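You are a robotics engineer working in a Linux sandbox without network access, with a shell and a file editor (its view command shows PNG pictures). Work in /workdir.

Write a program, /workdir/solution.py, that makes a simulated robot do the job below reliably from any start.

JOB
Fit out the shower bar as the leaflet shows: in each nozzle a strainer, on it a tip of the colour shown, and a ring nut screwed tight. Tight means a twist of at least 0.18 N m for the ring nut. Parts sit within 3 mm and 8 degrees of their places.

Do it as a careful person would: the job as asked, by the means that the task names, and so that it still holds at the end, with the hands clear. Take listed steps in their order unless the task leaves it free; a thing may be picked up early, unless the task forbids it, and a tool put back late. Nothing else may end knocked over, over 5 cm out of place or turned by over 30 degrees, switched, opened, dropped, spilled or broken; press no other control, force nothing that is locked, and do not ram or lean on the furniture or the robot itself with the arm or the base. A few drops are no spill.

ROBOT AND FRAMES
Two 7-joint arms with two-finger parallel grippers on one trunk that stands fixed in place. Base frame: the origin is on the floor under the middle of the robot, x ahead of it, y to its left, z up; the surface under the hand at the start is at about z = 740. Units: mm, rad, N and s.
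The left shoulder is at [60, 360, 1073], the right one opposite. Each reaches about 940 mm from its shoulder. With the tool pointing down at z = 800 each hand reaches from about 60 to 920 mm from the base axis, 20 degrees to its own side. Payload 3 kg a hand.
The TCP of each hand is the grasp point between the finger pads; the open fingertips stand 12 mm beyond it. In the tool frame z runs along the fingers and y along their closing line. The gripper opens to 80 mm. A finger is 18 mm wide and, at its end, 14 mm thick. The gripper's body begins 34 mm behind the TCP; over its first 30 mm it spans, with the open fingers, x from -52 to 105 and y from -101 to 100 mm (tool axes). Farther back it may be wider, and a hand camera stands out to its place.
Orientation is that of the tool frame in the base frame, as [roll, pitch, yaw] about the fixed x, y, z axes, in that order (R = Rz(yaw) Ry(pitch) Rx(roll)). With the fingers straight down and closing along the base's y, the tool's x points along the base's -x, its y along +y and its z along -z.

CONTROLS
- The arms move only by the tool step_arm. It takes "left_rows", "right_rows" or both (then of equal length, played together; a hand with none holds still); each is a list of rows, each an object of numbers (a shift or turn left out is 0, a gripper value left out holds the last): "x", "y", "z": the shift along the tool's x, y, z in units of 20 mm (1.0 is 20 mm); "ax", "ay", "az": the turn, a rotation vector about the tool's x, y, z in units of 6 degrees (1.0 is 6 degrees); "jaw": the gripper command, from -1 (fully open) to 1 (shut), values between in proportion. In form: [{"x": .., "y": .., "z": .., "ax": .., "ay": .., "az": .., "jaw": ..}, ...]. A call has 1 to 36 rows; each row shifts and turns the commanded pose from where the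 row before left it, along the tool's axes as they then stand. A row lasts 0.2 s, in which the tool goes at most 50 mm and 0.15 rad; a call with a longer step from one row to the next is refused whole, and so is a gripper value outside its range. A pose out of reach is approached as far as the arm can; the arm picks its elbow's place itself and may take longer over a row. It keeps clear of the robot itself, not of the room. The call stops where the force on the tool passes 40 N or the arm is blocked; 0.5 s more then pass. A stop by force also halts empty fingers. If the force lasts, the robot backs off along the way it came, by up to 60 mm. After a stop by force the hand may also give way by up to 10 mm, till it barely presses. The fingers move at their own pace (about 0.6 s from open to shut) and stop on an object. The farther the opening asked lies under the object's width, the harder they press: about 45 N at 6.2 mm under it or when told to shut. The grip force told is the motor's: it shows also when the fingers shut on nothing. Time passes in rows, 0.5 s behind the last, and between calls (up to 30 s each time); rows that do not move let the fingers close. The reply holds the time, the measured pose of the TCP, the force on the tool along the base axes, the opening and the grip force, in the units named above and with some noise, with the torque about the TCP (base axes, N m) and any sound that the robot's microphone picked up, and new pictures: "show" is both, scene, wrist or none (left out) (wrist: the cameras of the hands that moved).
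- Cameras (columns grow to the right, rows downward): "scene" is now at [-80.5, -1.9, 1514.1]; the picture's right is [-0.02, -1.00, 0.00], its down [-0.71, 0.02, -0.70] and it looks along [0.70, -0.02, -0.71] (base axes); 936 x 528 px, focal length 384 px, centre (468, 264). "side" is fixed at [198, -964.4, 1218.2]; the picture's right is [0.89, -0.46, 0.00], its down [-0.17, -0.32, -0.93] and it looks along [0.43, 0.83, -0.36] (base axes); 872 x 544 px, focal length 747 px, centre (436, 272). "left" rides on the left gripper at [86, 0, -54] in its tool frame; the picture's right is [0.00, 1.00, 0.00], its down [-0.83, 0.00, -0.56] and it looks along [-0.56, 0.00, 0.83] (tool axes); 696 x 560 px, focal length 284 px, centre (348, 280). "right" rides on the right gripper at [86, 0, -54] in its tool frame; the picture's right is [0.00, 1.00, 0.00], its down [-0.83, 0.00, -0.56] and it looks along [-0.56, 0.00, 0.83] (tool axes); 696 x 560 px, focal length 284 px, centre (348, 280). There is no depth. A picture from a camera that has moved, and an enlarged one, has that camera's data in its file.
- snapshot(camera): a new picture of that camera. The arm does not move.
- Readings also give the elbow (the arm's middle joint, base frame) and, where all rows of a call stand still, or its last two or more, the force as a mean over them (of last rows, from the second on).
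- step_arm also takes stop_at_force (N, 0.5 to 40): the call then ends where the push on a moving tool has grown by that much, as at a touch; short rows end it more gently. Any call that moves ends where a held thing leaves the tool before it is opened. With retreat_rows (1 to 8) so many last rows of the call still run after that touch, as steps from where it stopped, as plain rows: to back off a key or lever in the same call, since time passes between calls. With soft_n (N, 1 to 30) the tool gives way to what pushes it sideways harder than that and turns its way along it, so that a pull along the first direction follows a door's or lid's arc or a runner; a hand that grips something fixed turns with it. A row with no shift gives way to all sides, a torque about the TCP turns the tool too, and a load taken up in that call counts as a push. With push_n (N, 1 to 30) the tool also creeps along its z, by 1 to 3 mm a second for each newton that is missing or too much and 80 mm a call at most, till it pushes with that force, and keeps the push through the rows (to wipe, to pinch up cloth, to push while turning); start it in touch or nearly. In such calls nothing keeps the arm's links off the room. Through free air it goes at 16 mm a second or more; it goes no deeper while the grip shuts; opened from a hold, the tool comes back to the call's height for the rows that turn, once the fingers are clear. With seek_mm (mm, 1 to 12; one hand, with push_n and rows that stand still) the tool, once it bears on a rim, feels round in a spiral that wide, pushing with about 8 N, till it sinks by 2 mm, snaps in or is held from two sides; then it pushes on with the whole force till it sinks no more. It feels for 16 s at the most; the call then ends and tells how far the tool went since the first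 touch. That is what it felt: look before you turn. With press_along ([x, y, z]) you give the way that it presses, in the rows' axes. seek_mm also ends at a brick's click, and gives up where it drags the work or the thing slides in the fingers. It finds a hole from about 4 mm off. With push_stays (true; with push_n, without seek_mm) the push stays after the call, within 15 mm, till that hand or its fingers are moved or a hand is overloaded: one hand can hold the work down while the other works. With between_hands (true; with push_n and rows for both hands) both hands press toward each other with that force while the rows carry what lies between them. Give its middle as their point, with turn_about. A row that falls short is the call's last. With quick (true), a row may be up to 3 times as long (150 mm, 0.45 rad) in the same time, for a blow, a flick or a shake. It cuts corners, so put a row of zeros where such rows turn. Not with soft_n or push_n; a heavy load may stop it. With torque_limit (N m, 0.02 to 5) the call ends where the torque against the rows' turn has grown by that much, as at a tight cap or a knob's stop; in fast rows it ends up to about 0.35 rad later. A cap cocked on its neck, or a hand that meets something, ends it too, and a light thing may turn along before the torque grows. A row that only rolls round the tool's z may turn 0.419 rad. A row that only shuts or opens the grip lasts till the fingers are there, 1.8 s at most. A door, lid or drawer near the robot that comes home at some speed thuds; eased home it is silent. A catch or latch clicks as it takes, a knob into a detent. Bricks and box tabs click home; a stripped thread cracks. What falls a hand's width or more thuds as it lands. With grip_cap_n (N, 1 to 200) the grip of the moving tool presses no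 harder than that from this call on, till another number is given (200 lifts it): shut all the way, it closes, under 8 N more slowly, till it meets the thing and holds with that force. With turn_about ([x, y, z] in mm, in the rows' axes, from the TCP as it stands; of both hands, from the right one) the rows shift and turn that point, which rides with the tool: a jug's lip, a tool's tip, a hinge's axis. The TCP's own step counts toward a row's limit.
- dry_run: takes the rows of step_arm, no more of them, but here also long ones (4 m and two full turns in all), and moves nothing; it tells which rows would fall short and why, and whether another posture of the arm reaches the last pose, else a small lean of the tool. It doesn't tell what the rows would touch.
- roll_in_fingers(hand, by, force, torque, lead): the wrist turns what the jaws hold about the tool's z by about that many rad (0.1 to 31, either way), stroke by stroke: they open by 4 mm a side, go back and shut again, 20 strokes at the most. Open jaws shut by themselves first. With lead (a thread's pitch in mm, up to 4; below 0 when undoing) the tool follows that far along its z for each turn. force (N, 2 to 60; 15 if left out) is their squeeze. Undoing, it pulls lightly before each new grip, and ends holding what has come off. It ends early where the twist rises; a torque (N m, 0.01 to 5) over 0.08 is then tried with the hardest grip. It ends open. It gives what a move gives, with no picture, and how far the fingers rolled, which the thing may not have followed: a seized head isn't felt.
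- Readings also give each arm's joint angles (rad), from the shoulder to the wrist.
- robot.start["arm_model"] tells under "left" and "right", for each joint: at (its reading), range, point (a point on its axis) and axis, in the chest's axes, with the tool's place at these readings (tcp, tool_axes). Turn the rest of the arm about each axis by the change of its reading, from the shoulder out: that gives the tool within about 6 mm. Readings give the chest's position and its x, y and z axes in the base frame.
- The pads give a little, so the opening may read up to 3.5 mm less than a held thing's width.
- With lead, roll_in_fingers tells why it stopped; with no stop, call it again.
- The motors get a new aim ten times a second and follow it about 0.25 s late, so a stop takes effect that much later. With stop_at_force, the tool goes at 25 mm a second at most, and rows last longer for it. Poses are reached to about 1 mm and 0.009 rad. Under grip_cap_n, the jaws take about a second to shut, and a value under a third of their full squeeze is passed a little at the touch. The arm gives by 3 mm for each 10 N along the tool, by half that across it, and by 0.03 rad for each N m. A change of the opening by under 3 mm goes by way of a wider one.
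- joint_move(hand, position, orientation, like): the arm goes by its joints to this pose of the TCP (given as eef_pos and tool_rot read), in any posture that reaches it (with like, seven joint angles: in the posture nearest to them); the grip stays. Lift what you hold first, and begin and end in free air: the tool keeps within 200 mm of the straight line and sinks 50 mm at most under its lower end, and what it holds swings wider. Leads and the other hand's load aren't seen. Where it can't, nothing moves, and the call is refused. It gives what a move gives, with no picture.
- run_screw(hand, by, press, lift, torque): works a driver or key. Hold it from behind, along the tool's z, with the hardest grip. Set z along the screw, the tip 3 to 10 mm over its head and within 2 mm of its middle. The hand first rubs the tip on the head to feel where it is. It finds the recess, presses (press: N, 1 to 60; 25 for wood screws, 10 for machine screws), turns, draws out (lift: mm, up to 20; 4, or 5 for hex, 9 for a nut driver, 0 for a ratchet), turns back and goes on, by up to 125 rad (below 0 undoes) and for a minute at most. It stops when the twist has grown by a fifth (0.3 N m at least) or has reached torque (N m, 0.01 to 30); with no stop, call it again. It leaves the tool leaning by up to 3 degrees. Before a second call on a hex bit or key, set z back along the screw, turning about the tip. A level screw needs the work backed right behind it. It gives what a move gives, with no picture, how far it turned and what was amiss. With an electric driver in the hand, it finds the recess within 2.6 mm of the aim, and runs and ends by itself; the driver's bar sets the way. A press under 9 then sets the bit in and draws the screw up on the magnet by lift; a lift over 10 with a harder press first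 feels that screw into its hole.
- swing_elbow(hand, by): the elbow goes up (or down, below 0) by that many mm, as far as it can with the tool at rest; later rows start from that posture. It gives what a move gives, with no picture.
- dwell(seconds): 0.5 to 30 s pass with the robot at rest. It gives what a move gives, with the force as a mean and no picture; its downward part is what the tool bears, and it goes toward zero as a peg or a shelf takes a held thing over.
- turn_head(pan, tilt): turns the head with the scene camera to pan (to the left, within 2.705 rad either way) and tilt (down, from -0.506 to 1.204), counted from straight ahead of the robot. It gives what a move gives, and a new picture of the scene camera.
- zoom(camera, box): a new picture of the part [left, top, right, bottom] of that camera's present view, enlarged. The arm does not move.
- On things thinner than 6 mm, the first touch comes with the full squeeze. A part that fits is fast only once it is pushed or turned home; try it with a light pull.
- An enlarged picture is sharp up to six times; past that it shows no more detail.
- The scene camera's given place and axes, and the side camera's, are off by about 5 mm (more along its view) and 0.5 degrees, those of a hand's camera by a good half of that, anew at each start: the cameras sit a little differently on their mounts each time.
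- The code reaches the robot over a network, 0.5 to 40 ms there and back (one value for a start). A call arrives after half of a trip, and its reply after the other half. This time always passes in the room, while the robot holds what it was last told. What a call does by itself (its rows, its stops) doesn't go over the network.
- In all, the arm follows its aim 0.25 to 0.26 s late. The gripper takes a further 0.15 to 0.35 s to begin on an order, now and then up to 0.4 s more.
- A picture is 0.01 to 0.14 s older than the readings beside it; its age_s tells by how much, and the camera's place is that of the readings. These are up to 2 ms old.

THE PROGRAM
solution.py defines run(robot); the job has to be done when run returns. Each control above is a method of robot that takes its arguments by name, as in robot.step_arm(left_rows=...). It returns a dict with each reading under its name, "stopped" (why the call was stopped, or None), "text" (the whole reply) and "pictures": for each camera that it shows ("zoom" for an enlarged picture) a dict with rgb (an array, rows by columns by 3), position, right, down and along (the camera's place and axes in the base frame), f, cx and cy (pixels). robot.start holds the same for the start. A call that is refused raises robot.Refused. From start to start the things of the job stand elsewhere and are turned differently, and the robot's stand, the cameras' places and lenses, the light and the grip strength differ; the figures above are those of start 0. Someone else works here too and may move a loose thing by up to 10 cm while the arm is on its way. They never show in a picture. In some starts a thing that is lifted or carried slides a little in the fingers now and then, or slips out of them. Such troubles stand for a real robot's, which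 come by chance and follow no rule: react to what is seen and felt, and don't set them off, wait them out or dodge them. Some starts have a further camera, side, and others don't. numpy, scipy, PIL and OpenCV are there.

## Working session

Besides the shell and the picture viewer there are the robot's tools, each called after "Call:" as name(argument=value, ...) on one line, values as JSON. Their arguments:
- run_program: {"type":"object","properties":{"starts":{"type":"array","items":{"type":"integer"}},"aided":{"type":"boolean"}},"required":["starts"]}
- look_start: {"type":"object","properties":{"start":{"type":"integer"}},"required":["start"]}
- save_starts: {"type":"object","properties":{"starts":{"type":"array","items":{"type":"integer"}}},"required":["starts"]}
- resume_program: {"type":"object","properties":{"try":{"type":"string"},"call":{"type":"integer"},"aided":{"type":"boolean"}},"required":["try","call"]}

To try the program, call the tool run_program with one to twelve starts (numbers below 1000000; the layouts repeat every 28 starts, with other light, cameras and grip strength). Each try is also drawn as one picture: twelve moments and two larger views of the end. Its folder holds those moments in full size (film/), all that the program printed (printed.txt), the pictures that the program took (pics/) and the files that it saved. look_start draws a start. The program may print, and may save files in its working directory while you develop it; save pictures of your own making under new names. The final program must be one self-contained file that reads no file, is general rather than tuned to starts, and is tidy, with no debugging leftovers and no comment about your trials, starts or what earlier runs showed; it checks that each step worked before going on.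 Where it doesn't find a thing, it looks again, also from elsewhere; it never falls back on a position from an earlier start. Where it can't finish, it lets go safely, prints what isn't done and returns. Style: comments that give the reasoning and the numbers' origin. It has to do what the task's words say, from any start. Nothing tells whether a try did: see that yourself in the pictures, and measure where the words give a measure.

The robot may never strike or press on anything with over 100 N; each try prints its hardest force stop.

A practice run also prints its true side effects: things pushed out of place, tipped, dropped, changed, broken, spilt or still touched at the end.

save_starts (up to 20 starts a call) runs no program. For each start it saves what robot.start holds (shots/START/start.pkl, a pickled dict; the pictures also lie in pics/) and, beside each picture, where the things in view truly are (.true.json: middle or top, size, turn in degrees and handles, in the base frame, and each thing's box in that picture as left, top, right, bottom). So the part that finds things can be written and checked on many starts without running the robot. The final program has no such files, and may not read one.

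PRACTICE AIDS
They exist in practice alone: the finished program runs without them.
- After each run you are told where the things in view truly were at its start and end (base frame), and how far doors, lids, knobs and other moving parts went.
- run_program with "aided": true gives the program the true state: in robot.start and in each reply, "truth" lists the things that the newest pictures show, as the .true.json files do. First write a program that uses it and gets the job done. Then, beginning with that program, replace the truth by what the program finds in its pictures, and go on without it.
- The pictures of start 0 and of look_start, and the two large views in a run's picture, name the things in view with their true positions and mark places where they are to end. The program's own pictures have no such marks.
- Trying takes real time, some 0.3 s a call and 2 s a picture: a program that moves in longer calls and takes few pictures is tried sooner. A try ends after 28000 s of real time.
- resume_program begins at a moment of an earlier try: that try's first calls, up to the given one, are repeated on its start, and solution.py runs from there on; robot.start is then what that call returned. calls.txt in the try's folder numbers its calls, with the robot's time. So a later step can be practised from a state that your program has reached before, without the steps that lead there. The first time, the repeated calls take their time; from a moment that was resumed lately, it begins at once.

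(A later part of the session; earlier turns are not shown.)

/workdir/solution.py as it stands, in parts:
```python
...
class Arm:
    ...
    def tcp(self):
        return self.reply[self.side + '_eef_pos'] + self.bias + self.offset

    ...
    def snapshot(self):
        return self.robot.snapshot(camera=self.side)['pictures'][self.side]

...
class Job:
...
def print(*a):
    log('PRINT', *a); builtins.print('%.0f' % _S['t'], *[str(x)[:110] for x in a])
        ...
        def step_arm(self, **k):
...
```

```bash
cd /workdir && ls runs | tail -30; ls runs/026_start69 | head -20; grep -n "screw 0" -A 60 runs/026_start69/log.txt | cut -c1-260 | head -90
```

```text
017_start31
017_start32
017_start34
017_start35
017_start39
017_start40
017_start41
018_start1
018_start33
019_start1
019_start33
019_start58
019_start62
020_start1
020_start28
020_start29
020_start57
021_start28
022_start28
023_start28
024_start28
025_start1
026_start1
026_start10
026_start30
026_start35
026_start39
026_start40
026_start62
026_start69
calls.txt
f001.jpg
f002.jpg
f003.jpg
f004.jpg
f005.jpg
f006.jpg
f007.jpg
f008.jpg
f009.jpg
f010.jpg
f011.jpg
f012.jpg
f013.jpg
f014.jpg
f015.jpg
f016.jpg
f017.jpg
f018.jpg
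f019.jpg
303: 732.4  screw 0
304- 740.3   route r [ 770.8 -308.7  855.7] y189 l0 err [-0.2  0.5  0.8] q [-0.4  0.8  0.6  1.5 -0.5  0.9 -3. ] elb -79 wall 939
305- 740.3   #97 look_at_nut black [ 771.  -308.6  803. ] t0.6 d [0.28 0.   0.17] s 0.52 truth [-0.9 -1.3  0.2] t0
306- 740.3   RIBS 1 true -89.0 err 0.0 z 803.0
307- 742.7   play 8 {'stop_at_force': 8} [ 770.5 -308.5  825.6] y189 l-0 err [-0.3  0.1  0.6] w 49.3 g 0.0 F [-0.1  0.5  0.1] M [ 0.   -0.04  0.  ] 
308- 745.1   play 1 {'grip_cap_n': 15} [ 770.7 -308.8  824.3] y189 l-0 err [-0.1 -0.2 -0.7] w 35.8 g 12.8 F [ 0.3  0.6 -0.6] M [ 0.08  0.   -0.02] 
309- 745.1   NUTYAW (0, 15) -89 > -89 hand 189
310- 753.4   play 35 {'torque_limit': 0.14} [ 770.6 -308.3  823.1] y-91 l0 err [-0.2  0.3 -0.4] w 36.1 g 12.7 F [ 1.7  0.1 -4.2] M [ 0.01 -0.04 -0.05] 
311- 756.4   NUTYAW (47,) -8 > -8 hand -91
312- 768.4   play 1 {'grip_cap_n': 15} [ 770.9 -308.6  823.4] y189 l0 err [0.1 1.  3.9] w 36.5 g 12.8 F [0.  0.6 0.3] M [-0.01 -0.01 -0.01] 
313- 768.4   NUTYAW (0, 15) -8 > -8 hand 189
314- 776.1   play 35 {'torque_limit': 0.14} [ 770.6 -308.1  822. ] y-91 l0 err [-0.2  1.5  4.1] w 36.5 g 13.3 F [-4.1 -0.3  0.6] M [-0.03 -0.05  0.  ] 
315- 777.4   NUTYAW (47,) 71 > 71 hand -91
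316- 789.2   play 1 {'grip_cap_n': 15} [ 771.3 -308.7  822.2] y189 l-0 err [ 0.5 -0.1  4.3] w 35.5 g 12.8 F [0.6 0.  0.4] M [-0.08  0.03  0.02] 
317- 789.2   NUTYAW (0, 15) 71 > 71 hand 189
318- 793.8   play 35 {'torque_limit': 0.14} [ 769.5 -309.3  821.4] y39 l-0 err [-1.3 -0.7  4.7] w 35.2 g 15.6 F [-1.  -1.6  0.4] M [ 0.02 -0.02 -0.04] stopped in row 21 (right hand): the torque grew by the amount asked; the commanded po
319- 794.9   NUTYAW (47,) -82 > -82 hand 39
320- 799.6   play 1 {'grip_cap_n': 35} [ 770.1 -308.8  822. ] y38 l0 err [ 0.3 -0.2  0.9] w 35.2 g 31.5 F [ 2.2 -1.7  1.6] M [-0.03 -0.01 -0.03] 
321- 799.6   NUTYAW (0, 35) -82 > -82 hand 38
322- 815.5   TWISTS g 31.9 -73:0.05 -75:0.04 -77:0.05 -80:0.04 -81:0.06 -83:0.25 -85:0.25 -87:0.23 -89:0.39 -89:0.83
323- 817.0   NUTYAW (47,) -89 > -89 hand 29
324- 824.9   route r [ 770.8 -308.7  855.7] y189 l0 err [ 0.   0.4 -0.2] q [-0.4  0.8  0.6  1.5 -0.5  0.9 -3. ] elb -78 wall 938
325- 824.9   #98 look_at_nut black [ 771.  -308.8  798.8] t0.5 d [ 0.3  -0.2  -0.24] s 0.50 truth [-0.9 -1.1  0.4] t0
326- 824.9   RIBS 1 true -89.0 err 0.0 z 798.8
327- 827.5   play 8 {'stop_at_force': 8} [ 771.5 -308.3  819.9] y189 l-0 err [ 0.7  0.3 -0.9] w 47.3 g 0.1 F [-0.2 -0.7  0.9] M [0.01 0.02 0.02] 
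328- 831.0   play 1 {'grip_cap_n': 35} [ 771.  -308.7  820.5] y159 l0 err [ 0.2 -0.1 -0.3] w 35.7 g 32.2 F [-0.4 -1.4 -0.9] M [ 0.    0.04 -0.01] 
329- 831.0   NUTYAW (0, 35) -89 > -89 hand 159
330- 847.0   TWISTS g 32.1 -80:0.03 -82:0.02 -84:0.05 -85:0.25 -85:0.09 -85:0.11 -86:0.25 -88:0.22 -89:0.42 -89:0.69
331- 848.4   NUTYAW (47,) -89 > -89 hand 149
332- 852.7   route r [ 770.8 -308.7  855.7] y189 l0 err [-0.4 -0.2  0.2] q [-0.4  0.8  0.5  1.5 -0.5  0.9 -3. ] elb -76 wall 936
333- 852.7   #99 look_at_nut black [ 770.5 -308.5  798.5] t0.5 d [-0.22  0.07 -0.25] s 0.49 truth [-0.6 -1.4  0.7] t0
334- 852.7   RIBS 1 true -89.0 err 0.0 z 798.5
335- 855.2   play 8 {'stop_at_force': 8} [ 770.8 -308.1  820.7] y189 l0 err [0.  0.5 0.1] w 47.1 g 0.0 F [-0.4 -0.4  0.4] M [-0.04  0.01  0.02] 
336- 859.7   play 1 {'grip_cap_n': 35} [ 770.7 -308.8  820. ] y159 l-0 err [ 0.9 -0.2 -0.6] w 35.6 g 32.6 F [ 1.2  0.5 -0.4] M [-0.02  0.07 -0.04] 
337- 859.7   NUTYAW (0, 35) -89 > -89 hand 159
338- 875.5   TWISTS g 31.8 -80:-0.01 -82:0.06 -84:0.00 -86:0.10 -86:0.21 -86:0.07 -86:0.05 -87:0.13 -89:0.50 -89:0.72
339- 877.1   NUTYAW (47,) -89 > -89 hand 149
340- 881.4   route r [ 770.8 -308.7  855.7] y189 l0 err [ 0.6 -0.3 -0.1] q [-0.3  0.8  0.5  1.5 -0.5  0.9 -3. ] elb -76 wall 936
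341- 881.4   #100 look_at_nut black [ 770.3 -308.5  798.7] t0.8 d [-0.42  0.08  0.15] s 0.48 truth [-0.4 -1.4  0.5] t0
342- 881.4   RIBS 0 true -89.0 err -1.0 z 798.7
343- 883.9   play 8 {'stop_at_force': 8} [ 771.5 -307.8  820.2] y189 l0 err [ 0.7  0.8 -0.5] w 47.1 g 0.0 F [0.  0.5 0.2] M [ 0.    0.01 -0.01] 
344- 888.1   play 1 {'grip_cap_n': 35} [ 770.6 -308.5  821.3] y159 l0 err [-0.2 -0.9  0.6] w 35.7 g 32.1 F [-0.3 -3.   0.5] M [-0.01  0.    0.  ] 
345- 888.1   NUTYAW (0, 35) -89 > -89 hand 159
346- 904.0   TWISTS g 32.1 -81:0.01 -83:0.03 -84:0.01 -87:0.05 -88:0.23 -89:0.22 -89:0.18 -89:0.08 -89:0.46 -89:0.74
347- 905.1   NUTYAW (47,) -89 > -89 hand 149
348- 909.3   route r [ 770.8 -308.7  855.7] y189 l0 err [-0.6 -0.5 -0.5] q [-0.4  0.8  0.5  1.5 -0.5  0.9 -3. ] elb -79 wall 939
349- 909.3   #101 look_at_nut black [ 771.  -308.8  798.8] t0.5 d [ 0.23 -0.21  0.12] s 0.49 truth [-0.9 -1.1  0.4] t0
350- 909.3   RIBS 1 true -89.0 err 0.0 z 798.8
351- 909.3  fetch Move(0.8 right black [ 681.3 -300.9  740. ] t0.0 pick [ 681.3 -300.9  762. ] y0 l0 op 49 put [770.8 -98.7 825.8] y15 l0 noz 3)
352- 917.2   route r [ 681.3 -300.9  864. ] y0 l0 err [ 0.  -0.4  0.1] q [ 0.1  0.5 -0.   1.9  0.   0.7  0.1] elb 7 wall 852
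353- 918.8   #102 fetch black [ 680.7 -299.1  740. ] t0.1 d [-0.53  1.72 -0.  ] s 0.60 truth [-0.7 -0.9  0.2] t0
354- 918.8   #103 fetch black [ 680.8 -299.1  765.5] t179.9 d [ 0.03 -0.   -0.06] s 0.35 truth [-0.8 -0.9  0.3] t0
355- 924.3   play 1 {'grip_cap_n': 20} [ 680.4 -299.4  762.5] y0 l0 err [ 0.7 -0.3  0.5] w 36.5 g 18.2 F [ 0.1 -0.1  0.7] M [-0.02  0.    0.01] 
356- 924.3   #104 fetch black [ 681.  -299.6  740.1] t0.3 d [ 0.3  -0.45  0.06] s 0.58 truth [-1.1 -1.5  0.1] t0
357- 925.8  fit
358- 928.7   route r [769.7 -99.3 891.3] y15 l0 err [-0.1 -0.7  1.9] q [ 0.3  0.9  0.1  1.2 -0.1  1.1  0.1] elb -9 wall 789
359- 928.7   #105 check_grip black [770.  -99.7 870.8] t0.0 d [-0.24 -0.07  0.11] s 0.54 truth [-0.1 -1.4  0.4] t0
360- 928.7   #106 fit yellow [770.4 -98.6 816.7] t0.3 d [-0.08  0.42 -0.  ] s 0.65 truth [-0.4 -1.4  0.3] t0
361- 939.3   play 39 {'stop_at_force': 8.0} [770.  -98.7 825.4] y15 l1 err [-0.   0.2 -0.8] w 36.0 g 18.4 F [-1.4  0.4 -1.5] M [ 0.   -0.01 -0.01] stopped in row 3 (right hand): the force on the tool changed by as much as was asked;
362- 939.3   let_go
363- 940.4    NUTYAW (50.0,) 60 > 60 hand 15
```

```bash
cd /workdir && cat exp/r4.py; ls runs/026_start69 | grep -v '^f[0-9]'; ls runs/026_start69/pics | tail -5; grep -n "" runs/026_start69/calls.txt | awk -F: 'NR>1' | grep -E " (79[0-9]|81[5-9]|82[0-9])\.[0-9]" | cut -c1-150 | head -40; head -3 runs/026_start69/calls.txt
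```

```text
import numpy as np, math
SEAT = 55
def run(robot):
    L = open('log.txt', 'w')
    S = {}
    def note(r): S['r'] = r; return r
    def x():
        r = S['r']; tcp = np.array(r['right_eef_pos'])
        n = [x for x in r['truth'] if x['name'] == 'ring nut' and np.linalg.norm(np.array(x['centre'][:2]) - tcp[:2]) < 20]
        return (SEAT - n[0]['yaw'] + 180) % 360 - 180
    def log(*a): print(*a, file=L, flush=True)
    def turn(deg, per=6.0, **k):
        rows = min(36, max(1, math.ceil(abs(deg) / per)))
        note(robot.step_arm(right_rows=[{'az': deg / 6 / rows}] * rows, **k)); return S['r']['right_moment'][2]
    def grip(cap): note(robot.step_arm(right_rows=[{'jaw': 1}], grip_cap_n=cap))
    def opn(): note(robot.step_arm(right_rows=[{'jaw': 1 - 47 / 40}], grip_cap_n=200))
    def goto(t):
        for _ in range(3):
            if abs(t - x()) > 1: turn(t - x(), 3)
    def steps(n):
        out = []
        for k in range(n):
            m = turn(2, 0.7); out.append('%.0f:%.2f' % (x(), m))
            if m > 0.5: break
        return ' '.join(out)
    robot.snapshot(camera='right'); note(robot.dwell(seconds=0.5)); grip(35)
    log('first', x(), steps(6))
    for back in (-6, -10, -14):
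        goto(back); log('back', x(), steps(10))
    for rep in range(5):
        goto(-20); goto(-10); log('steps     ', steps(10))
        goto(-20); m = turn(32, 0.9); log('slow      ', x(), m)
        goto(-30); m = turn(42, 8); log('fast      ', x(), m)
        goto(-20); goto(-4); opn(); turn(-7 if rep % 2 else 4); grip(35); log('regrip    ', x(), steps(7))
        goto(-60); opn(); grip(15); m = turn(200, 8, torque_limit=0.14); a = x(); opn(); grip(35); log('light fast', a, steps(7), 'hand %.0f' % math.degrees(S['r']['right_tool_rot'][2]))
    opn()
calls.txt
film
film.png
fits.pkl
log.txt
pics
printed.txt
solution.py
992_zoom.png
995_zoom.json
995_zoom.png
998_right.json
998_right.png
580:580 793.8 s step_arm
581:581 794.9 s step_arm
582:582 795.6 s step_arm
583:583 796.4 s step_arm
584:584 797.1 s step_arm
585:585 797.8 s step_arm
586:586 799.6 s step_arm
598:598 815.5 s step_arm
599:599 817.0 s step_arm
600:600 818.3 s step_arm
601:601 821.6 s step_arm
602:602 824.9 s step_arm
603:603 825.0 s zoom
604:604 827.5 s step_arm
605:605 829.4 s step_arm
1 1.8 s step_arm
2 1.8 s snapshot
3 3.0 s step_arm
```

```bash
cd /workdir && for r in 1 40 62; do echo == $r; grep -E "screw [0-9]|TWISTS|RIBS" runs/026_start$r/log.txt | cut -c1-230; done
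```

```text
== 1
 714.3  screw 3
 721.2   RIBS 0 true 60.0 err 0.0 z 802.4
 811.3   TWISTS g 23.0 64:0.02 62:0.03 60:0.04 58:0.08 56:0.07 54:0.15 52:0.16 50:0.17 49:0.30 47:0.21 47:0.19 46:0.12 46:0.28 45:0.25 45:0.17 45:0.16 45:0.13 45:0.07 45:0.28 43:0.32 42:0.38 40:0.46 39:0.58
 823.0   RIBS 8 true 39.0 err -1.0 z 798.9
 857.5  screw 2
 865.2   RIBS 15 true -165.0 err 0.0 z 802.9
 938.5   TWISTS g 23.5 -163:0.02 -165:0.03 -168:0.05 -170:0.09 -171:0.00 -173:0.15 -175:0.21 -177:0.24 -179:0.21 179:0.36 178:0.43 176:0.54
 948.7   RIBS 26 true 176.0 err 0.0 z 798.5
 982.1  screw 0
 989.9   RIBS 28 true 88.0 err 0.0 z 802.8
1065.8   TWISTS g 23.2 93:0.05 91:0.05 89:0.00 88:0.10 85:0.00 84:0.11 82:0.14 80:0.20 78:0.23 76:0.22 74:0.22 72:0.34 71:0.40 69:0.50
1076.0   RIBS 9 true 69.0 err 0.0 z 798.4
1108.3  screw 1
1117.0   RIBS 12 true 12.0 err 0.0 z 802.8
1188.9   TWISTS g 23.9 16:0.03 15:0.20 13:0.20 12:0.57 12:0.51 12:0.42
1198.3   RIBS 12 true 12.0 err 0.0 z 798.6
1231.4   TWISTS g 23.0 21:0.03 19:0.04 16:0.00 15:0.04 13:0.01 11:0.08 9:0.10 7:0.14 6:0.13 6:0.02 6:0.10 4:0.11 2:0.20 0:0.28 -1:0.26 -3:0.28 -4:0.32 -6:0.45 -6:0.49 -7:0.38
1239.0   RIBS 23 true -7.0 err 0.0 z 798.3
1271.0  screw 4
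1283.2   RIBS 25 true 112.0 err 3.0 z 802.9
1357.2   TWISTS g 22.7 115:0.07 113:0.03 112:0.23 112:0.56 112:0.57 112:0.48
1368.2   RIBS 26 true 112.0 err 4.0 z 799.0
1410.5   TWISTS g 22.0 120:-0.03 118:0.04 116:0.03 114:0.05 112:0.04 110:0.07 108:0.13 106:0.10 104:0.20 102:0.23 100:0.24 99:0.18 99:0.19 98:0.18 98:0.23 98:0.25 97:0.22 97:0.14 97:0.05 97:0.11 97:0.08 96:0.38 95:0.37 93:0.53 93:
1418.0   RIBS 1 true 92.0 err -1.0 z 798.4
== 40
 783.5  screw 0
 792.3   RIBS 0 true 0.0 err 0.0 z 802.6
 876.7   TWISTS g 36.2 21:0.01 19:-0.02 17:-0.03 15:0.09 13:0.18 11:0.13 9:0.03 7:0.04 5:0.01 3:0.07 1:0.04 -1:0.07 -3:0.10 -5:0.16 -7:0.17 -9:0.17 -11:0.21 -12:0.20 -14:0.38 -16:0.29 -18:0.44 -20:0.43
 887.6   RIBS 10 true -20.0 err 0.0 z 798.1
 925.2  screw 1
 933.8   RIBS 23 true 112.0 err 1.0 z 802.0
1020.9   TWISTS g 34.6 123:0.03 122:0.22 120:0.21 118:0.23 116:0.23 113:0.05 112:0.05 109:0.07 107:0.14 105:0.13 104:0.18 101:0.09 100:0.31 98:0.32 96:0.25 94:0.53 92:0.29 90:0.22 89:0.52 87:0.75
1032.3   RIBS 27 true 87.0 err 0.0 z 798.6
1093.9  screw 2
1097.3   RIBS 0 true -151.0 err 1.0 z 802.7
1197.9   TWISTS g 35.6 -149:0.05 -150:0.05 -152:0.04 -154:0.11 -156:0.07 -158:0.07 -160:0.22 -162:0.30 -164:0.38 -166:0.09 -167:0.35 -169:0.26 -171:0.39
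1204.9   RIBS 9 true -171.0 err 0.0 z 798.7
1253.1  screw 4
1258.1   RIBS 10 true -80.0 err 0.0 z 802.9
1366.4   TWISTS g 36.2 -75:0.06 -77:0.09 -79:0.09 -81:0.08 -83:0.07 -84:0.12 -86:0.13 -88:0.16 -89:0.04 -90:0.13 -90:0.11 -91:0.23 -93:0.18 -95:0.27 -96:0.25 -98:0.59 -100:0.53 -101:0.28 -103:0.73
1374.7   RIBS 17 true -103.0 err 0.0 z 798.6
1430.5  screw 3
1444.0   RIBS 29 true 119.0 err 0.0 z 802.5
1545.5   TWISTS g 35.5 128:0.02 126:0.06 125:0.26 123:0.24 121:0.23 119:0.55 119:0.55 119:0.48
1554.8   RIBS 29 true 119.0 err 0.0 z 798.7
1575.6   TWISTS g 36.1 127:0.03 125:0.03 123:0.23 121:0.29 119:0.23 119:0.86
1581.4   RIBS 29 true 119.0 err 0.0 z 798.6
1599.1   TWISTS g 36.7 127:0.02 125:0.01 123:0.06 121:0.23 120:0.29 119:0.98
1605.3   RIBS 29 true 119.0 err 0.0 z 798.6
1638.2   TWISTS g 36.1 127:0.02 125:0.05 123:0.06 121:0.08 119:0.03 117:0.11 115:0.08 113:0.08 111:0.06 109:0.16 107:0.18 105:0.32 103:0.19 102:0.44 100:0.51 98:0.69
1647.8   RIBS 8 true 98.0 err 0.0 z 798.7
== 62
 506.3  screw 0
 513.9   RIBS 20 true -10.0 err 0.0 z 802.5
 598.7   TWISTS g 29.0 9:0.01 6:0.16 5:0.15 2:0.17 1:0.19 -2:0.22 -4:0.06 -6:0.00 -8:0.07 -10:0.01 -12:0.11 -14:0.11 -16:0.11 -18:0.22 -20:0.09 -21:0.16 -23:0.26 -25:0.46 -27:0.31 -27:0.35 -28:0.40
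 609.5   RIBS 2 true -28.0 err 0.0 z 798.7
 669.8  screw 1
 677.6   RIBS 13 true 13.0 err 0.0 z 802.9
 756.2   TWISTS g 28.9 17:0.07 15:0.06 13:0.07 11:0.05 9:0.10 7:0.10 5:0.14 3:0.08 1:0.17 -1:0.27 -2:0.44 -4:0.35 -6:0.52
 766.8   RIBS 23 true -6.0 err -1.0 z 798.3
 812.6  screw 4
 818.2   RIBS 24 true -156.0 err 0.0 z 803.1
 895.5   TWISTS g 27.2 -143:-0.02 -145:0.04 -147:-0.03 -149:0.13 -150:0.27 -152:0.26 -154:0.24 -156:0.24 -157:0.22 -157:0.20 -157:0.13 -157:0.46 -157:0.69
 906.1   RIBS 24 true -157.0 err 1.0 z 798.8
 925.6   TWISTS g 28.7 -149:0.03 -151:0.24 -153:0.25 -155:0.19 -156:0.24 -157:0.49 -157:0.54 -157:0.46
 931.3   RIBS 24 true -157.0 err 1.0 z 798.7
 946.6   TWISTS g 28.0 -155:0.25 -157:0.26 -157:0.61 -157:0.66
 952.1   RIBS 24 true -157.0 err 1.0 z 799.1
 982.3   TWISTS g 29.4 -149:0.01 -151:0.04 -153:0.06 -154:0.21 -156:0.20 -157:0.50 -157:0.52 -157:0.41 -157:0.39 -157:0.34 -157:0.34 -157:0.25 -157:0.27 -157:0.25 -157:0.15 -157:0.36 -157:0.68
 990.1   RIBS 24 true -157.0 err 1.0 z 798.9
1048.7  screw 2
1057.5   RIBS 11 true 101.0 err 0.0 z 802.9
1134.3   TWISTS g 28.0 107:0.01 105:-0.02 103:0.06 101:0.05 100:0.03 97:0.10 95:0.11 94:0.18 92:0.12 90:0.21 89:0.24 87:0.40 86:0.39 84:0.52
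1145.0   RIBS 23 true 84.0 err -1.0 z 798.6
1238.9  screw 3
1243.7   RIBS 29 true 119.0 err 0.0 z 802.9
1315.9   TWISTS g 29.1 131:0.03 128:0.01 126:0.05 124:0.01 123:0.07 121:0.28 119:0.24 118:0.71
1326.3   RIBS 28 true 118.0 err 0.0 z 798.6
1351.7   TWISTS g 26.4 126:-0.01 124:-0.03 122:0.04 121:0.27 119:0.23 118:0.31 118:0.32 118:0.21 118:0.27 118:0.18 118:0.17 118:0.56 118:0.66
1357.8   RIBS 28 true 118.0 err 0.0 z 798.8
1384.7   TWISTS g 29.3 126:0.03 124:0.04 122:0.03 121:0.26 118:0.26 118:0.31 118:0.31 118:0.22 118:0.20 118:0.15 118:0.11 118:0.56 118:0.66
1390.8   RIBS 28 true 118.0 err 0.0 z 799.0
1417.8   TWISTS g 29.1 126:0.00 124:0.04 122:0.02 120:0.05 119:0.26 118:0.38 118:0.31 118:0.23 118:0.22 118:0.16 118:0.19 118:0.57 118:0.68
1424.7   RIBS 28 true 118.0 err 0.0 z 798.9
```

```bash
cd /workdir && cp -r src tmp/src_bak7 && cat > exp/r5.py <<'EOF'
import numpy as np, math
SEAT = -89
def run(robot):
    L = open('log.txt', 'w')
    S = {}
    def note(r): S['r'] = r; return r
    def near(name):
        r = S['r']; tcp = np.array(r['right_eef_pos'])
        n = [x for x in r['truth'] if x['name'] == name and np.linalg.norm(np.array(x['centre'][:2]) - tcp[:2]) < 20]
        return n[0] if n else None
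    def x(): return (SEAT - near('ring nut')['yaw'] + 180) % 360 - 180
    def log(*a): print(*a, file=L, flush=True)
    def turn(deg, per=6.0, **k):
        rows = min(36, max(1, math.ceil(abs(deg) / per)))
        note(robot.step_arm(right_rows=[{'az': deg / 6 / rows}] * rows, **k)); return S['r']['right_moment'][2]
    def state():
        r = S['r']; t, s = near('nozzle tip'), near('nozzle strainer')
        return 'x %4.0f hand %6.1f F %s M %s tip %s str %s' % (x(), -math.degrees(r['right_tool_rot'][2]), r['right_wrist_force'], r['right_moment'], t and (t['yaw'], t['tilt'], t['centre']), s and (s['yaw'], s['tilt']))
    robot.snapshot(camera='right'); robot.snapshot(camera='scene'); note(robot.dwell(seconds=0.5))
    log(near('ring nut'), near('nozzle tip'), near('nozzle strainer'))
    log('start', state())
    for k in range(50):
        turn(-2, 0.7); log('back', state())
    for k in range(70):
        m = turn(2, 0.7); log('on  ', state())
        if m > 0.6: break
    for k in range(25):
        turn(-1, 0.7); log('back', state())
    for k in range(40):
        m = turn(1, 0.7); log('on  ', state())
        if m > 0.6: break
EOF
cp exp/r5.py solution.py; ls runs/026_start69/pics/*.true.json 2>/dev/null | head -2; cat runs/026_start69/pics/995_zoom.json | head -c 600
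```

```text
{"position": [739.3, -313.4, 925.5], "right": [-0.8038, 0.5949, -0.001], "down": [0.5286, 0.7149, 0.4578], "along": [0.273, 0.3675, -0.8891], "f": 1196.4, "cx": 468.2, "cy": 237.8, "age_s": 0.028}
```

Call:
resume_program(try="026_start69", call=586, aided=true)

```text
start 69: the program ran to its end; ended at 963 s after 157 calls; force stops 0; side effects: sb nut0 is still touched; picture: runs/027_start69/film.png
truly, at the start (base frame, mm): nozzle strainer middle [590.0, -66.0, 758.0], turned -116.0 degrees; nozzle tip middle [851.0, -159.0, 751.0], turned -105.0 degrees; nozzle strainer middle [482.0, -148.0, 758.0], turned -111.0 degrees; nozzle tip middle [717.0, -219.0, 751.0], turned 116.0 degrees; nozzle strainer middle [731.0, 189.0, 758.0], turned 1.0 degrees; nozzle tip middle [676.0, -171.0, 751.0], turned 87.0 degrees; nozzle strainer middle [535.0, -166.0, 758.0], turned 116.0 degrees; nozzle strainer middle [858.0, 81.0, 758.0], turned 73.0 degrees; nozzle tip middle [741.0, -128.0, 751.0], turned 93.0 degrees; ring nut middle [827.0, -513.0, 753.0], turned -103.0 degrees; ring nut middle [647.0, -226.0, 753.0], turned 71.0 degrees; ring nut middle [680.0, -300.0, 753.0], turned 45.0 degrees; ring nut middle [856.0, -359.0, 753.0], turned -117.0 degrees; ring nut middle [807.0, -448.0, 753.0], turned -50.0 degrees; strainer holder middle [660.0, 65.0, 747.0], turned -90.0 degrees
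truly, at the end (base frame, mm): nozzle strainer middle [771.0, -239.0, 804.0], turned -131.0 degrees; nozzle tip middle [770.0, -30.0, 828.0], turned -107.0 degrees; nozzle strainer middle [770.0, -309.0, 804.0], turned -140.0 degrees; nozzle tip middle [771.0, -239.0, 828.0], turned -49.0 degrees; nozzle strainer middle [770.0, -30.0, 804.0], turned -14.0 degrees; nozzle tip middle [769.0, -170.0, 828.0], turned 87.0 degrees; nozzle strainer middle [770.0, -100.0, 804.0], turned -75.0 degrees; nozzle tip middle [770.0, -100.0, 828.0], turned -32.0 degrees; nozzle strainer middle [770.0, -170.0, 804.0], turned -49.0 degrees; nozzle tip middle [770.0, -310.0, 828.0], turned 38.0 degrees; ring nut middle [770.0, -310.0, 812.0], turned -89.0 degrees; ring nut middle [647.0, -226.0, 753.0], turned 71.0 degrees; ring nut middle [680.0, -300.0, 753.0], turned 45.0 degrees; ring nut middle [856.0, -359.0, 753.0], turned -117.0 degrees; ring nut middle [807.0, -448.0, 753.0], turned -50.0 degrees; leaflet middle [1001.0, -171.0, 873.0], turned -88.0 degrees
```

```bash
cd /workdir && cut -c1-150 runs/027_start69/log.txt | awk 'NR==1 || NR<14 || NR%4==0 || NR>92'
```

```text
{'name': 'ring nut', 'centre': [770.0, -310.0, 812.0], 'size': [35.0, 35.0, 26.0], 'yaw': -82.0, 'tilt': 0, 'foot_top_z': [799.0, 824.0]} {'name': 'no
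start x   -7 hand  141.5 F [1.8, -2.6, 1.7] M [-0.01, 0.01, 0.01] tip (41.0, 0, [770.0, -310.0, 828.0]) str (-140.0, 0)
back x   -9 hand  139.6 F [0.9, -2.8, 0.7] M [0.0, 0.01, -0.04] tip (41.0, 0, [770.0, -310.0, 828.0]) str (-140.0, 0)
back x  -11 hand  137.5 F [0.1, -1.2, 0.7] M [0.02, 0.0, -0.03] tip (41.0, 0, [770.0, -310.0, 828.0]) str (-140.0, 0)
back x  -13 hand  135.5 F [-1.7, -1.8, 2.6] M [0.0, 0.0, -0.03] tip (41.0, 0, [770.0, -310.0, 828.0]) str (-140.0, 0)
back x  -15 hand  133.3 F [-0.6, -2.5, 1.9] M [0.0, 0.04, -0.05] tip (41.0, 0, [770.0, -310.0, 828.0]) str (-139.0, 0)
back x  -17 hand  131.4 F [0.0, -0.6, 2.5] M [-0.01, 0.01, -0.04] tip (41.0, 0, [770.0, -310.0, 828.0]) str (-139.0, 0)
back x  -19 hand  129.5 F [-0.5, 0.3, 3.0] M [0.01, -0.01, -0.06] tip (41.0, 0, [770.0, -310.0, 828.0]) str (-139.0, 0)
back x  -21 hand  127.4 F [-0.6, -1.8, 1.8] M [0.03, -0.04, 0.0] tip (41.0, 0, [770.0, -310.0, 828.0]) str (-139.0, 0)
back x  -23 hand  125.6 F [-0.4, -0.2, 3.5] M [-0.01, 0.0, -0.04] tip (41.0, 0, [770.0, -310.0, 828.0]) str (-139.0, 0)
back x  -25 hand  123.2 F [-0.8, -1.2, 4.9] M [0.02, 0.02, -0.05] tip (41.0, 0, [770.0, -310.0, 828.0]) str (-139.0, 0)
back x  -27 hand  121.4 F [-0.2, -2.1, 3.1] M [-0.02, 0.0, -0.02] tip (41.0, 0, [770.0, -310.0, 828.0]) str (-139.0, 0)
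back x  -29 hand  119.4 F [0.6, -2.4, 3.1] M [0.04, 0.03, -0.03] tip (41.0, 0, [770.0, -310.0, 828.0]) str (-139.0, 0)
back x  -35 hand  113.5 F [0.0, -1.0, 1.9] M [-0.01, 0.0, -0.05] tip (41.0, 0, [770.0, -310.0, 828.0]) str (-139.0, 0)
back x  -43 hand  105.3 F [0.6, -2.3, 2.7] M [0.02, 0.01, -0.01] tip (41.0, 0, [770.0, -310.0, 828.0]) str (-139.0, 0)
back x  -51 hand   97.3 F [-0.7, -3.0, 2.8] M [0.02, 0.01, -0.02] tip (41.0, 0, [770.0, -310.0, 828.0]) str (-139.0, 0)
back x  -59 hand   89.3 F [-1.9, -2.5, 4.9] M [0.02, 0.01, -0.01] tip (41.0, 0, [770.0, -310.0, 828.0]) str (-139.0, 0)
back x  -67 hand   81.3 F [3.4, -1.4, 1.7] M [0.0, 0.09, -0.02] tip (41.0, 0, [770.0, -310.0, 828.0]) str (-139.0, 0)
back x  -76 hand   73.1 F [3.9, -2.6, 2.9] M [0.01, 0.09, -0.03] tip (41.0, 0, [770.0, -310.0, 828.0]) str (-139.0, 0)
back x  -83 hand   65.3 F [5.4, -0.3, 1.5] M [-0.01, 0.07, -0.02] tip (41.0, 0, [770.0, -310.0, 828.0]) str (-139.0, 0)
back x  -92 hand   57.2 F [-0.4, -2.3, 4.8] M [0.0, 0.04, -0.02] tip (41.0, 0, [770.0, -310.0, 828.0]) str (-139.0, 0)
back x -100 hand   49.2 F [-0.6, -2.6, 5.3] M [0.03, 0.0, 0.0] tip (41.0, 0, [770.0, -310.0, 828.0]) str (-139.0, 0)
back x -108 hand   40.9 F [-1.9, -0.8, 2.0] M [0.0, 0.0, -0.05] tip (41.0, 0, [770.0, -310.0, 828.0]) str (-139.0, 0)
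on   x -100 hand   48.8 F [4.3, -1.6, 1.4] M [0.05, 0.05, 0.02] tip (41.0, 0, [770.0, -310.0, 828.0]) str (-139.0, 0)
on   x  -92 hand   56.9 F [4.0, -1.5, 3.7] M [0.0, 0.07, 0.07] tip (41.0, 0, [770.0, -310.0, 828.0]) str (-139.0, 0)
on   x  -84 hand   65.0 F [0.2, -2.8, 2.0] M [-0.02, 0.0, 0.04] tip (41.0, 0, [770.0, -310.0, 828.0]) str (-139.0, 0)
on   x  -76 hand   72.9 F [4.3, -3.6, 1.9] M [-0.03, 0.13, 0.03] tip (41.0, 0, [770.0, -310.0, 828.0]) str (-139.0, 0)
on   x  -68 hand   80.8 F [-0.4, -2.3, 3.7] M [0.0, 0.03, 0.04] tip (41.0, 0, [770.0, -310.0, 828.0]) str (-139.0, 0)
on   x  -60 hand   89.1 F [-1.5, -1.6, 4.4] M [0.01, 0.03, 0.02] tip (41.0, 0, [770.0, -310.0, 828.0]) str (-139.0, 0)
on   x  -52 hand   97.1 F [0.0, -2.1, 2.8] M [0.01, -0.01, 0.02] tip (41.0, 0, [770.0, -310.0, 828.0]) str (-139.0, 0)
on   x  -44 hand  105.0 F [-0.8, -2.8, 4.3] M [0.0, 0.04, 0.05] tip (41.0, 0, [770.0, -310.0, 828.0]) str (-139.0, 0)
on   x  -36 hand  113.1 F [0.3, -0.6, 3.3] M [0.04, -0.01, 0.01] tip (41.0, 0, [770.0, -310.0, 828.0]) str (-139.0, 0)
on   x  -28 hand  121.1 F [-0.4, -1.1, 5.2] M [0.01, 0.04, 0.02] tip (41.0, 0, [770.0, -310.0, 828.0]) str (-139.0, 0)
on   x  -26 hand  123.0 F [0.1, -1.9, 3.2] M [0.02, 0.06, -0.01] tip (41.0, 0, [770.0, -310.0, 828.0]) str (-139.0, 0)
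on   x  -23 hand  125.4 F [-0.4, -3.3, 3.6] M [0.03, -0.01, -0.01] tip (41.0, 0, [770.0, -310.0, 828.0]) str (-139.0, 0)
on   x  -22 hand  127.1 F [0.1, -1.2, 3.7] M [-0.01, -0.01, 0.04] tip (41.0, 0, [770.0, -310.0, 828.0]) str (-139.0, 0)
on   x  -20 hand  129.1 F [-0.4, -1.7, 3.2] M [0.03, 0.02, 0.0] tip (41.0, 0, [770.0, -310.0, 828.0]) str (-139.0, 0)
on   x  -17 hand  131.3 F [0.1, -3.3, 3.3] M [0.05, -0.01, 0.0] tip (41.0, 0, [770.0, -310.0, 828.0]) str (-139.0, 0)
on   x  -15 hand  133.5 F [-0.4, -2.8, 2.7] M [0.01, 0.02, 0.02] tip (41.0, 0, [770.0, -310.0, 828.0]) str (-139.0, 0)
on   x  -13 hand  135.4 F [0.0, -2.3, 3.9] M [0.04, 0.01, 0.03] tip (41.0, 0, [770.0, -310.0, 828.0]) str (-140.0, 0)
on   x  -12 hand  137.2 F [-0.4, -0.5, 4.1] M [-0.01, 0.04, 0.01] tip (41.0, 0, [770.0, -310.0, 828.0]) str (-140.0, 0)
on   x   -9 hand  139.4 F [-0.4, -0.1, 2.5] M [-0.02, 0.02, 0.03] tip (41.0, 0, [770.0, -310.0, 828.0]) str (-140.0, 0)
on   x   -7 hand  141.3 F [0.6, -3.1, 2.6] M [0.0, 0.0, -0.02] tip (41.0, 0, [770.0, -310.0, 828.0]) str (-140.0, 0)
on   x   -6 hand  143.1 F [0.2, -1.7, 3.7] M [0.02, 0.02, 0.23] tip (41.0, 0, [770.0, -310.0, 828.0]) str (-140.0, 0)
on   x   -4 hand  144.7 F [0.4, -1.5, 2.9] M [0.01, 0.0, 0.26] tip (40.0, 0, [770.0, -310.0, 828.0]) str (-140.0, 0)
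on   x   -2 hand  146.7 F [-0.2, -3.3, 2.9] M [0.01, 0.03, 0.25] tip (40.0, 0, [770.0, -310.0, 828.0]) str (-140.0, 0)
on   x    0 hand  148.5 F [0.4, -2.4, 2.9] M [-0.02, 0.05, 0.46] tip (38.0, 0, [770.0, -310.0, 828.0]) str (-140.0, 0)
on   x    0 hand  149.7 F [0.3, -1.7, 3.3] M [0.01, 0.03, 0.79] tip (38.0, 0, [770.0, -310.0, 828.0]) str (-140.0, 0)
back x    0 hand  149.8 F [-0.5, 0.4, 3.0] M [0.03, -0.02, 0.3] tip (38.0, 0, [770.0, -310.0, 828.0]) str (-140.0, 0)
back x    0 hand  149.7 F [0.0, -1.4, 3.0] M [-0.01, -0.02, 0.05] tip (38.0, 0, [770.0, -310.0, 828.0]) str (-140.0, 0)
back x   -1 hand  149.0 F [-0.3, -0.5, 3.8] M [-0.02, 0.0, -0.26] tip (38.0, 0, [770.0, -310.0, 828.0]) str (-140.0, 0)
back x   -2 hand  148.0 F [-0.3, -0.1, 2.8] M [-0.01, 0.05, -0.25] tip (39.0, 0, [770.0, -310.0, 828.0]) str (-140.0, 0)
back x   -3 hand  147.1 F [0.7, -1.0, 1.0] M [0.0, 0.04, -0.26] tip (39.0, 0, [770.0, -310.0, 828.0]) str (-140.0, 0)
back x   -4 hand  146.0 F [-0.1, -0.4, 1.9] M [0.02, 0.02, -0.24] tip (39.0, 0, [770.0, -310.0, 828.0]) str (-140.0, 0)
back x   -5 hand  145.0 F [0.4, -0.9, -0.8] M [-0.01, 0.01, -0.26] tip (39.0, 0, [770.0, -310.0, 828.0]) str (-140.0, 0)
back x   -6 hand  144.0 F [0.4, -2.2, 0.7] M [0.02, -0.01, -0.2] tip (40.0, 0, [770.0, -310.0, 828.0]) str (-140.0, 0)
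back x   -7 hand  142.4 F [0.6, -1.8, 3.0] M [0.06, 0.02, 0.02] tip (40.0, 0, [770.0, -310.0, 828.0]) str (-139.0, 0)
back x   -8 hand  141.5 F [0.0, -1.5, 3.2] M [-0.02, -0.01, -0.05] tip (40.0, 0, [770.0, -310.0, 828.0]) str (-139.0, 0)
back x   -9 hand  140.8 F [0.2, -2.6, 2.9] M [0.03, 0.07, -0.04] tip (40.0, 0, [770.0, -310.0, 828.0]) str (-139.0, 0)
back x  -10 hand  139.6 F [2.7, 0.2, 2.4] M [-0.01, -0.03, -0.02] tip (40.0, 0, [770.0, -310.0, 828.0]) str (-139.0, 0)
back x  -11 hand  138.4 F [-0.9, -0.6, 1.8] M [0.0, -0.01, -0.01] tip (40.0, 0, [770.0, -310.0, 828.0]) str (-139.0, 0)
back x  -12 hand  137.6 F [-0.1, -2.6, 3.4] M [0.03, -0.02, -0.02] tip (40.0, 0, [770.0, -310.0, 828.0]) str (-139.0, 0)
back x  -13 hand  136.7 F [-0.8, -1.2, 4.5] M [-0.03, 0.0, -0.15] tip (40.0, 0, [770.0, -310.0, 828.0]) str (-139.0, 0)
back x  -14 hand  135.4 F [-1.3, -1.2, 1.9] M [-0.01, 0.01, -0.04] tip (40.0, 0, [770.0, -310.0, 828.0]) str (-139.0, 0)
back x  -15 hand  134.6 F [0.2, -1.3, 2.7] M [0.01, 0.0, -0.06] tip (40.0, 0, [770.0, -310.0, 828.0]) str (-139.0, 0)
back x  -16 hand  133.5 F [-0.3, -2.3, 2.4] M [0.02, 0.02, -0.01] tip (40.0, 0, [770.0, -310.0, 828.0]) str (-139.0, 0)
back x  -17 hand  132.6 F [-0.1, -2.0, 2.6] M [0.01, 0.03, -0.01] tip (40.0, 0, [770.0, -310.0, 828.0]) str (-139.0, 0)
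back x  -18 hand  131.6 F [0.6, -2.2, 2.9] M [-0.02, 0.0, -0.01] tip (40.0, 0, [770.0, -310.0, 828.0]) str (-139.0, 0)
back x  -19 hand  130.4 F [0.0, -1.1, 6.0] M [0.03, 0.02, -0.03] tip (40.0, 0, [770.0, -310.0, 828.0]) str (-139.0, 0)
back x  -20 hand  129.5 F [2.7, -1.1, 2.0] M [0.0, 0.03, -0.01] tip (40.0, 0, [770.0, -310.0, 828.0]) str (-139.0, 0)
back x  -21 hand  128.7 F [-0.2, -0.8, 1.8] M [0.02, 0.01, -0.02] tip (40.0, 0, [770.0, -310.0, 828.0]) str (-139.0, 0)
back x  -22 hand  127.7 F [-0.1, -1.6, 2.5] M [0.02, 0.02, -0.01] tip (40.0, 0, [770.0, -310.0, 828.0]) str (-139.0, 0)
back x  -23 hand  126.5 F [-0.4, -0.1, 3.0] M [-0.03, 0.04, -0.05] tip (40.0, 0, [770.0, -310.0, 828.0]) str (-139.0, 0)
on   x  -22 hand  127.2 F [-0.3, -0.5, 3.0] M [0.0, 0.0, -0.01] tip (40.0, 0, [770.0, -310.0, 828.0]) str (-139.0, 0)
on   x  -21 hand  128.2 F [0.1, -0.1, 2.6] M [0.0, 0.01, 0.03] tip (40.0, 0, [770.0, -310.0, 828.0]) str (-139.0, 0)
on   x  -20 hand  129.3 F [0.5, -0.3, 2.7] M [0.02, 0.0, 0.03] tip (40.0, 0, [770.0, -310.0, 828.0]) str (-139.0, 0)
on   x  -19 hand  130.5 F [0.3, -1.6, 3.4] M [0.01, 0.01, 0.02] tip (40.0, 0, [770.0, -310.0, 828.0]) str (-139.0, 0)
on   x  -18 hand  131.2 F [-0.3, -1.5, 2.9] M [0.03, 0.01, 0.04] tip (40.0, 0, [770.0, -310.0, 828.0]) str (-139.0, 0)
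on   x  -17 hand  132.3 F [-0.5, -1.2, 2.6] M [0.01, 0.03, 0.04] tip (40.0, 0, [770.0, -310.0, 828.0]) str (-139.0, 0)
on   x  -16 hand  133.2 F [-1.0, -1.7, 3.9] M [-0.01, 0.05, 0.01] tip (40.0, 0, [770.0, -310.0, 828.0]) str (-139.0, 0)
on   x  -15 hand  134.5 F [0.8, -1.4, 2.0] M [-0.02, 0.07, 0.02] tip (40.0, 0, [770.0, -310.0, 828.0]) str (-139.0, 0)
on   x  -14 hand  135.4 F [-0.9, -0.8, 3.1] M [-0.06, 0.05, 0.0] tip (40.0, 0, [770.0, -310.0, 828.0]) str (-139.0, 0)
on   x  -14 hand  136.1 F [3.7, -0.5, 1.0] M [0.02, 0.04, 0.05] tip (40.0, 0, [770.0, -310.0, 828.0]) str (-139.0, 0)
on   x  -12 hand  137.3 F [3.1, 0.7, 2.7] M [-0.03, 0.05, 0.05] tip (40.0, 0, [770.0, -310.0, 828.0]) str (-139.0, 0)
on   x  -11 hand  138.4 F [-1.0, 0.0, 3.7] M [-0.03, -0.21, 0.02] tip (40.0, 0, [770.0, -310.0, 828.0]) str (-139.0, 0)
on   x  -10 hand  139.2 F [3.5, 0.9, 1.4] M [0.0, 0.06, 0.06] tip (40.0, 0, [770.0, -310.0, 828.0]) str (-139.0, 0)
on   x   -9 hand  140.6 F [2.9, -0.2, 2.2] M [0.03, 0.06, -0.02] tip (40.0, 0, [770.0, -310.0, 828.0]) str (-139.0, 0)
on   x   -8 hand  141.3 F [0.0, -0.6, 2.1] M [-0.06, 0.04, 0.05] tip (40.0, 0, [770.0, -310.0, 828.0]) str (-139.0, 0)
on   x   -7 hand  142.5 F [4.4, -0.5, 1.7] M [-0.24, 0.05, 0.01] tip (40.0, 0, [770.0, -310.0, 828.0]) str (-139.0, 0)
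on   x   -7 hand  142.8 F [0.1, -0.3, 2.6] M [-0.19, -0.04, 0.16] tip (40.0, 0, [770.0, -310.0, 828.0]) str (-139.0, 0)
on   x   -5 hand  144.1 F [0.9, -1.4, 1.1] M [-0.01, -0.03, 0.28] tip (40.0, 0, [770.0, -310.0, 828.0]) str (-139.0, 0)
on   x   -5 hand  144.7 F [0.4, -0.6, 3.0] M [-0.01, 0.01, 0.27] tip (39.0, 0, [770.0, -310.0, 828.0]) str (-140.0, 0)
on   x   -4 hand  145.8 F [-0.1, -0.7, 2.9] M [-0.02, -0.13, 0.22] tip (39.0, 0, [770.0, -310.0, 828.0]) str (-140.0, 0)
on   x   -2 hand  147.0 F [0.2, 0.0, 2.5] M [-0.03, 0.04, 0.27] tip (39.0, 0, [770.0, -310.0, 828.0]) str (-140.0, 0)
on   x   -1 hand  148.0 F [0.0, 0.5, 1.8] M [-0.03, 0.01, 0.26] tip (39.0, 0, [770.0, -310.0, 828.0]) str (-140.0, 0)
on   x    0 hand  149.1 F [0.3, 0.6, 2.6] M [-0.04, 0.03, 0.26] tip (38.0, 0, [770.0, -310.0, 828.0]) str (-140.0, 0)
on   x    0 hand  149.4 F [-0.1, -1.5, 4.4] M [0.01, 0.0, 0.73] tip (38.0, 0, [770.0, -310.0, 828.0]) str (-140.0, 0)
```

```bash
cd /workdir && cat > exp/r6.py <<'EOF'
import numpy as np, math
SEAT = -89
def run(robot):
    L = open('log.txt', 'w')
    S = {}
    def note(r): S['r'] = r; return r
    def near(name):
        r = S['r']; tcp = np.array(r['right_eef_pos'])
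        n = [x for x in r['truth'] if x['name'] == name and np.linalg.norm(np.array(x['centre'][:2]) - tcp[:2]) < 20]
        return n[0] if n else None
    def x(): return (SEAT - near('ring nut')['yaw'] + 180) % 360 - 180
    def tip(): return near('nozzle tip')['yaw']
    def log(*a): print(*a, file=L, flush=True)
    def turn(deg, per=6.0, **k):
        rows = min(36, max(1, math.ceil(abs(deg) / per)))
        note(robot.step_arm(right_rows=[{'az': deg / 6 / rows}] * rows, **k)); return S['r']['right_moment'][2]
    def grip(cap): note(robot.step_arm(right_rows=[{'jaw': 1}], grip_cap_n=cap))
    def opn(): note(robot.step_arm(right_rows=[{'jaw': 1 - 47 / 40}], grip_cap_n=200))
    def up(mm): note(robot.step_arm(right_rows=[{'z': -mm / 20 / 3}] * 3))
    def goto(t):
        for _ in range(3):
            if abs(t - x()) > 1: turn(t - x(), 3)
    robot.snapshot(camera='right'); robot.snapshot(camera='scene'); note(robot.dwell(seconds=0.5))
    for rep in range(16):
        goto(-16); out = []; t0 = tip()
        for k in range(14):
            m = turn(2, 0.7); out.append('%.0f:%.2f' % (x(), m))
            if m > 0.4 or (x() >= -2 and m < 0.15) or x() > 3: break
        t1 = tip(); goto(-25)
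        log('tip', t0, t1, tip(), *out)
        opn(); up(17.5); grip(10); w = S['r']['right_gripper_width']; F = S['r']['right_wrist_force']; turn(5, 2); m = S['r']['right_moment']; opn(); turn(-5); up(-17.5); grip(35)
        log('   gripped tip w', w, F, m, 'z', S['r']['right_eef_pos'][2], 'x', x(), near('nozzle tip')['centre'], near('nozzle tip')['tilt'])
    opn()
EOF
cp exp/r6.py solution.py
```

```text
(no output)
```

Call:
resume_program(try="026_start69", call=586, aided=true)

```text
start 69: the program ran to its end; ended at 1171 s after 280 calls; force stops 0; side effects: none; picture: runs/028_start69/film.png
truly, at the start (base frame, mm): nozzle strainer middle [590.0, -66.0, 758.0], turned -116.0 degrees; nozzle tip middle [851.0, -159.0, 751.0], turned -105.0 degrees; nozzle strainer middle [482.0, -148.0, 758.0], turned -111.0 degrees; nozzle tip middle [717.0, -219.0, 751.0], turned 116.0 degrees; nozzle strainer middle [731.0, 189.0, 758.0], turned 1.0 degrees; nozzle tip middle [676.0, -171.0, 751.0], turned 87.0 degrees; nozzle strainer middle [535.0, -166.0, 758.0], turned 116.0 degrees; nozzle strainer middle [858.0, 81.0, 758.0], turned 73.0 degrees; nozzle tip middle [741.0, -128.0, 751.0], turned 93.0 degrees; ring nut middle [827.0, -513.0, 753.0], turned -103.0 degrees; ring nut middle [647.0, -226.0, 753.0], turned 71.0 degrees; ring nut middle [680.0, -300.0, 753.0], turned 45.0 degrees; ring nut middle [856.0, -359.0, 753.0], turned -117.0 degrees; ring nut middle [807.0, -448.0, 753.0], turned -50.0 degrees; strainer holder middle [660.0, 65.0, 747.0], turned -90.0 degrees
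truly, at the end (base frame, mm): nozzle strainer middle [771.0, -239.0, 804.0], turned -131.0 degrees; nozzle tip middle [770.0, -30.0, 828.0], turned -107.0 degrees; nozzle tip middle [771.0, -239.0, 828.0], turned -49.0 degrees; nozzle strainer middle [770.0, -30.0, 804.0], turned -14.0 degrees; nozzle tip middle [769.0, -170.0, 828.0], turned 87.0 degrees; nozzle strainer middle [770.0, -100.0, 804.0], turned -75.0 degrees; nozzle tip middle [770.0, -100.0, 828.0], turned -32.0 degrees; nozzle strainer middle [770.0, -170.0, 804.0], turned -49.0 degrees; nozzle tip middle [770.0, -309.0, 828.0], turned -47.0 degrees; ring nut middle [770.0, -310.0, 812.0], turned -64.0 degrees; ring nut middle [647.0, -226.0, 753.0], turned 71.0 degrees; ring nut middle [680.0, -300.0, 753.0], turned 45.0 degrees; ring nut middle [856.0, -359.0, 753.0], turned -117.0 degrees; ring nut middle [807.0, -448.0, 753.0], turned -50.0 degrees; leaflet middle [1001.0, -171.0, 873.0], turned -88.0 degrees; strainer holder middle [660.0, 65.0, 747.0], turned -90.0 degrees
```

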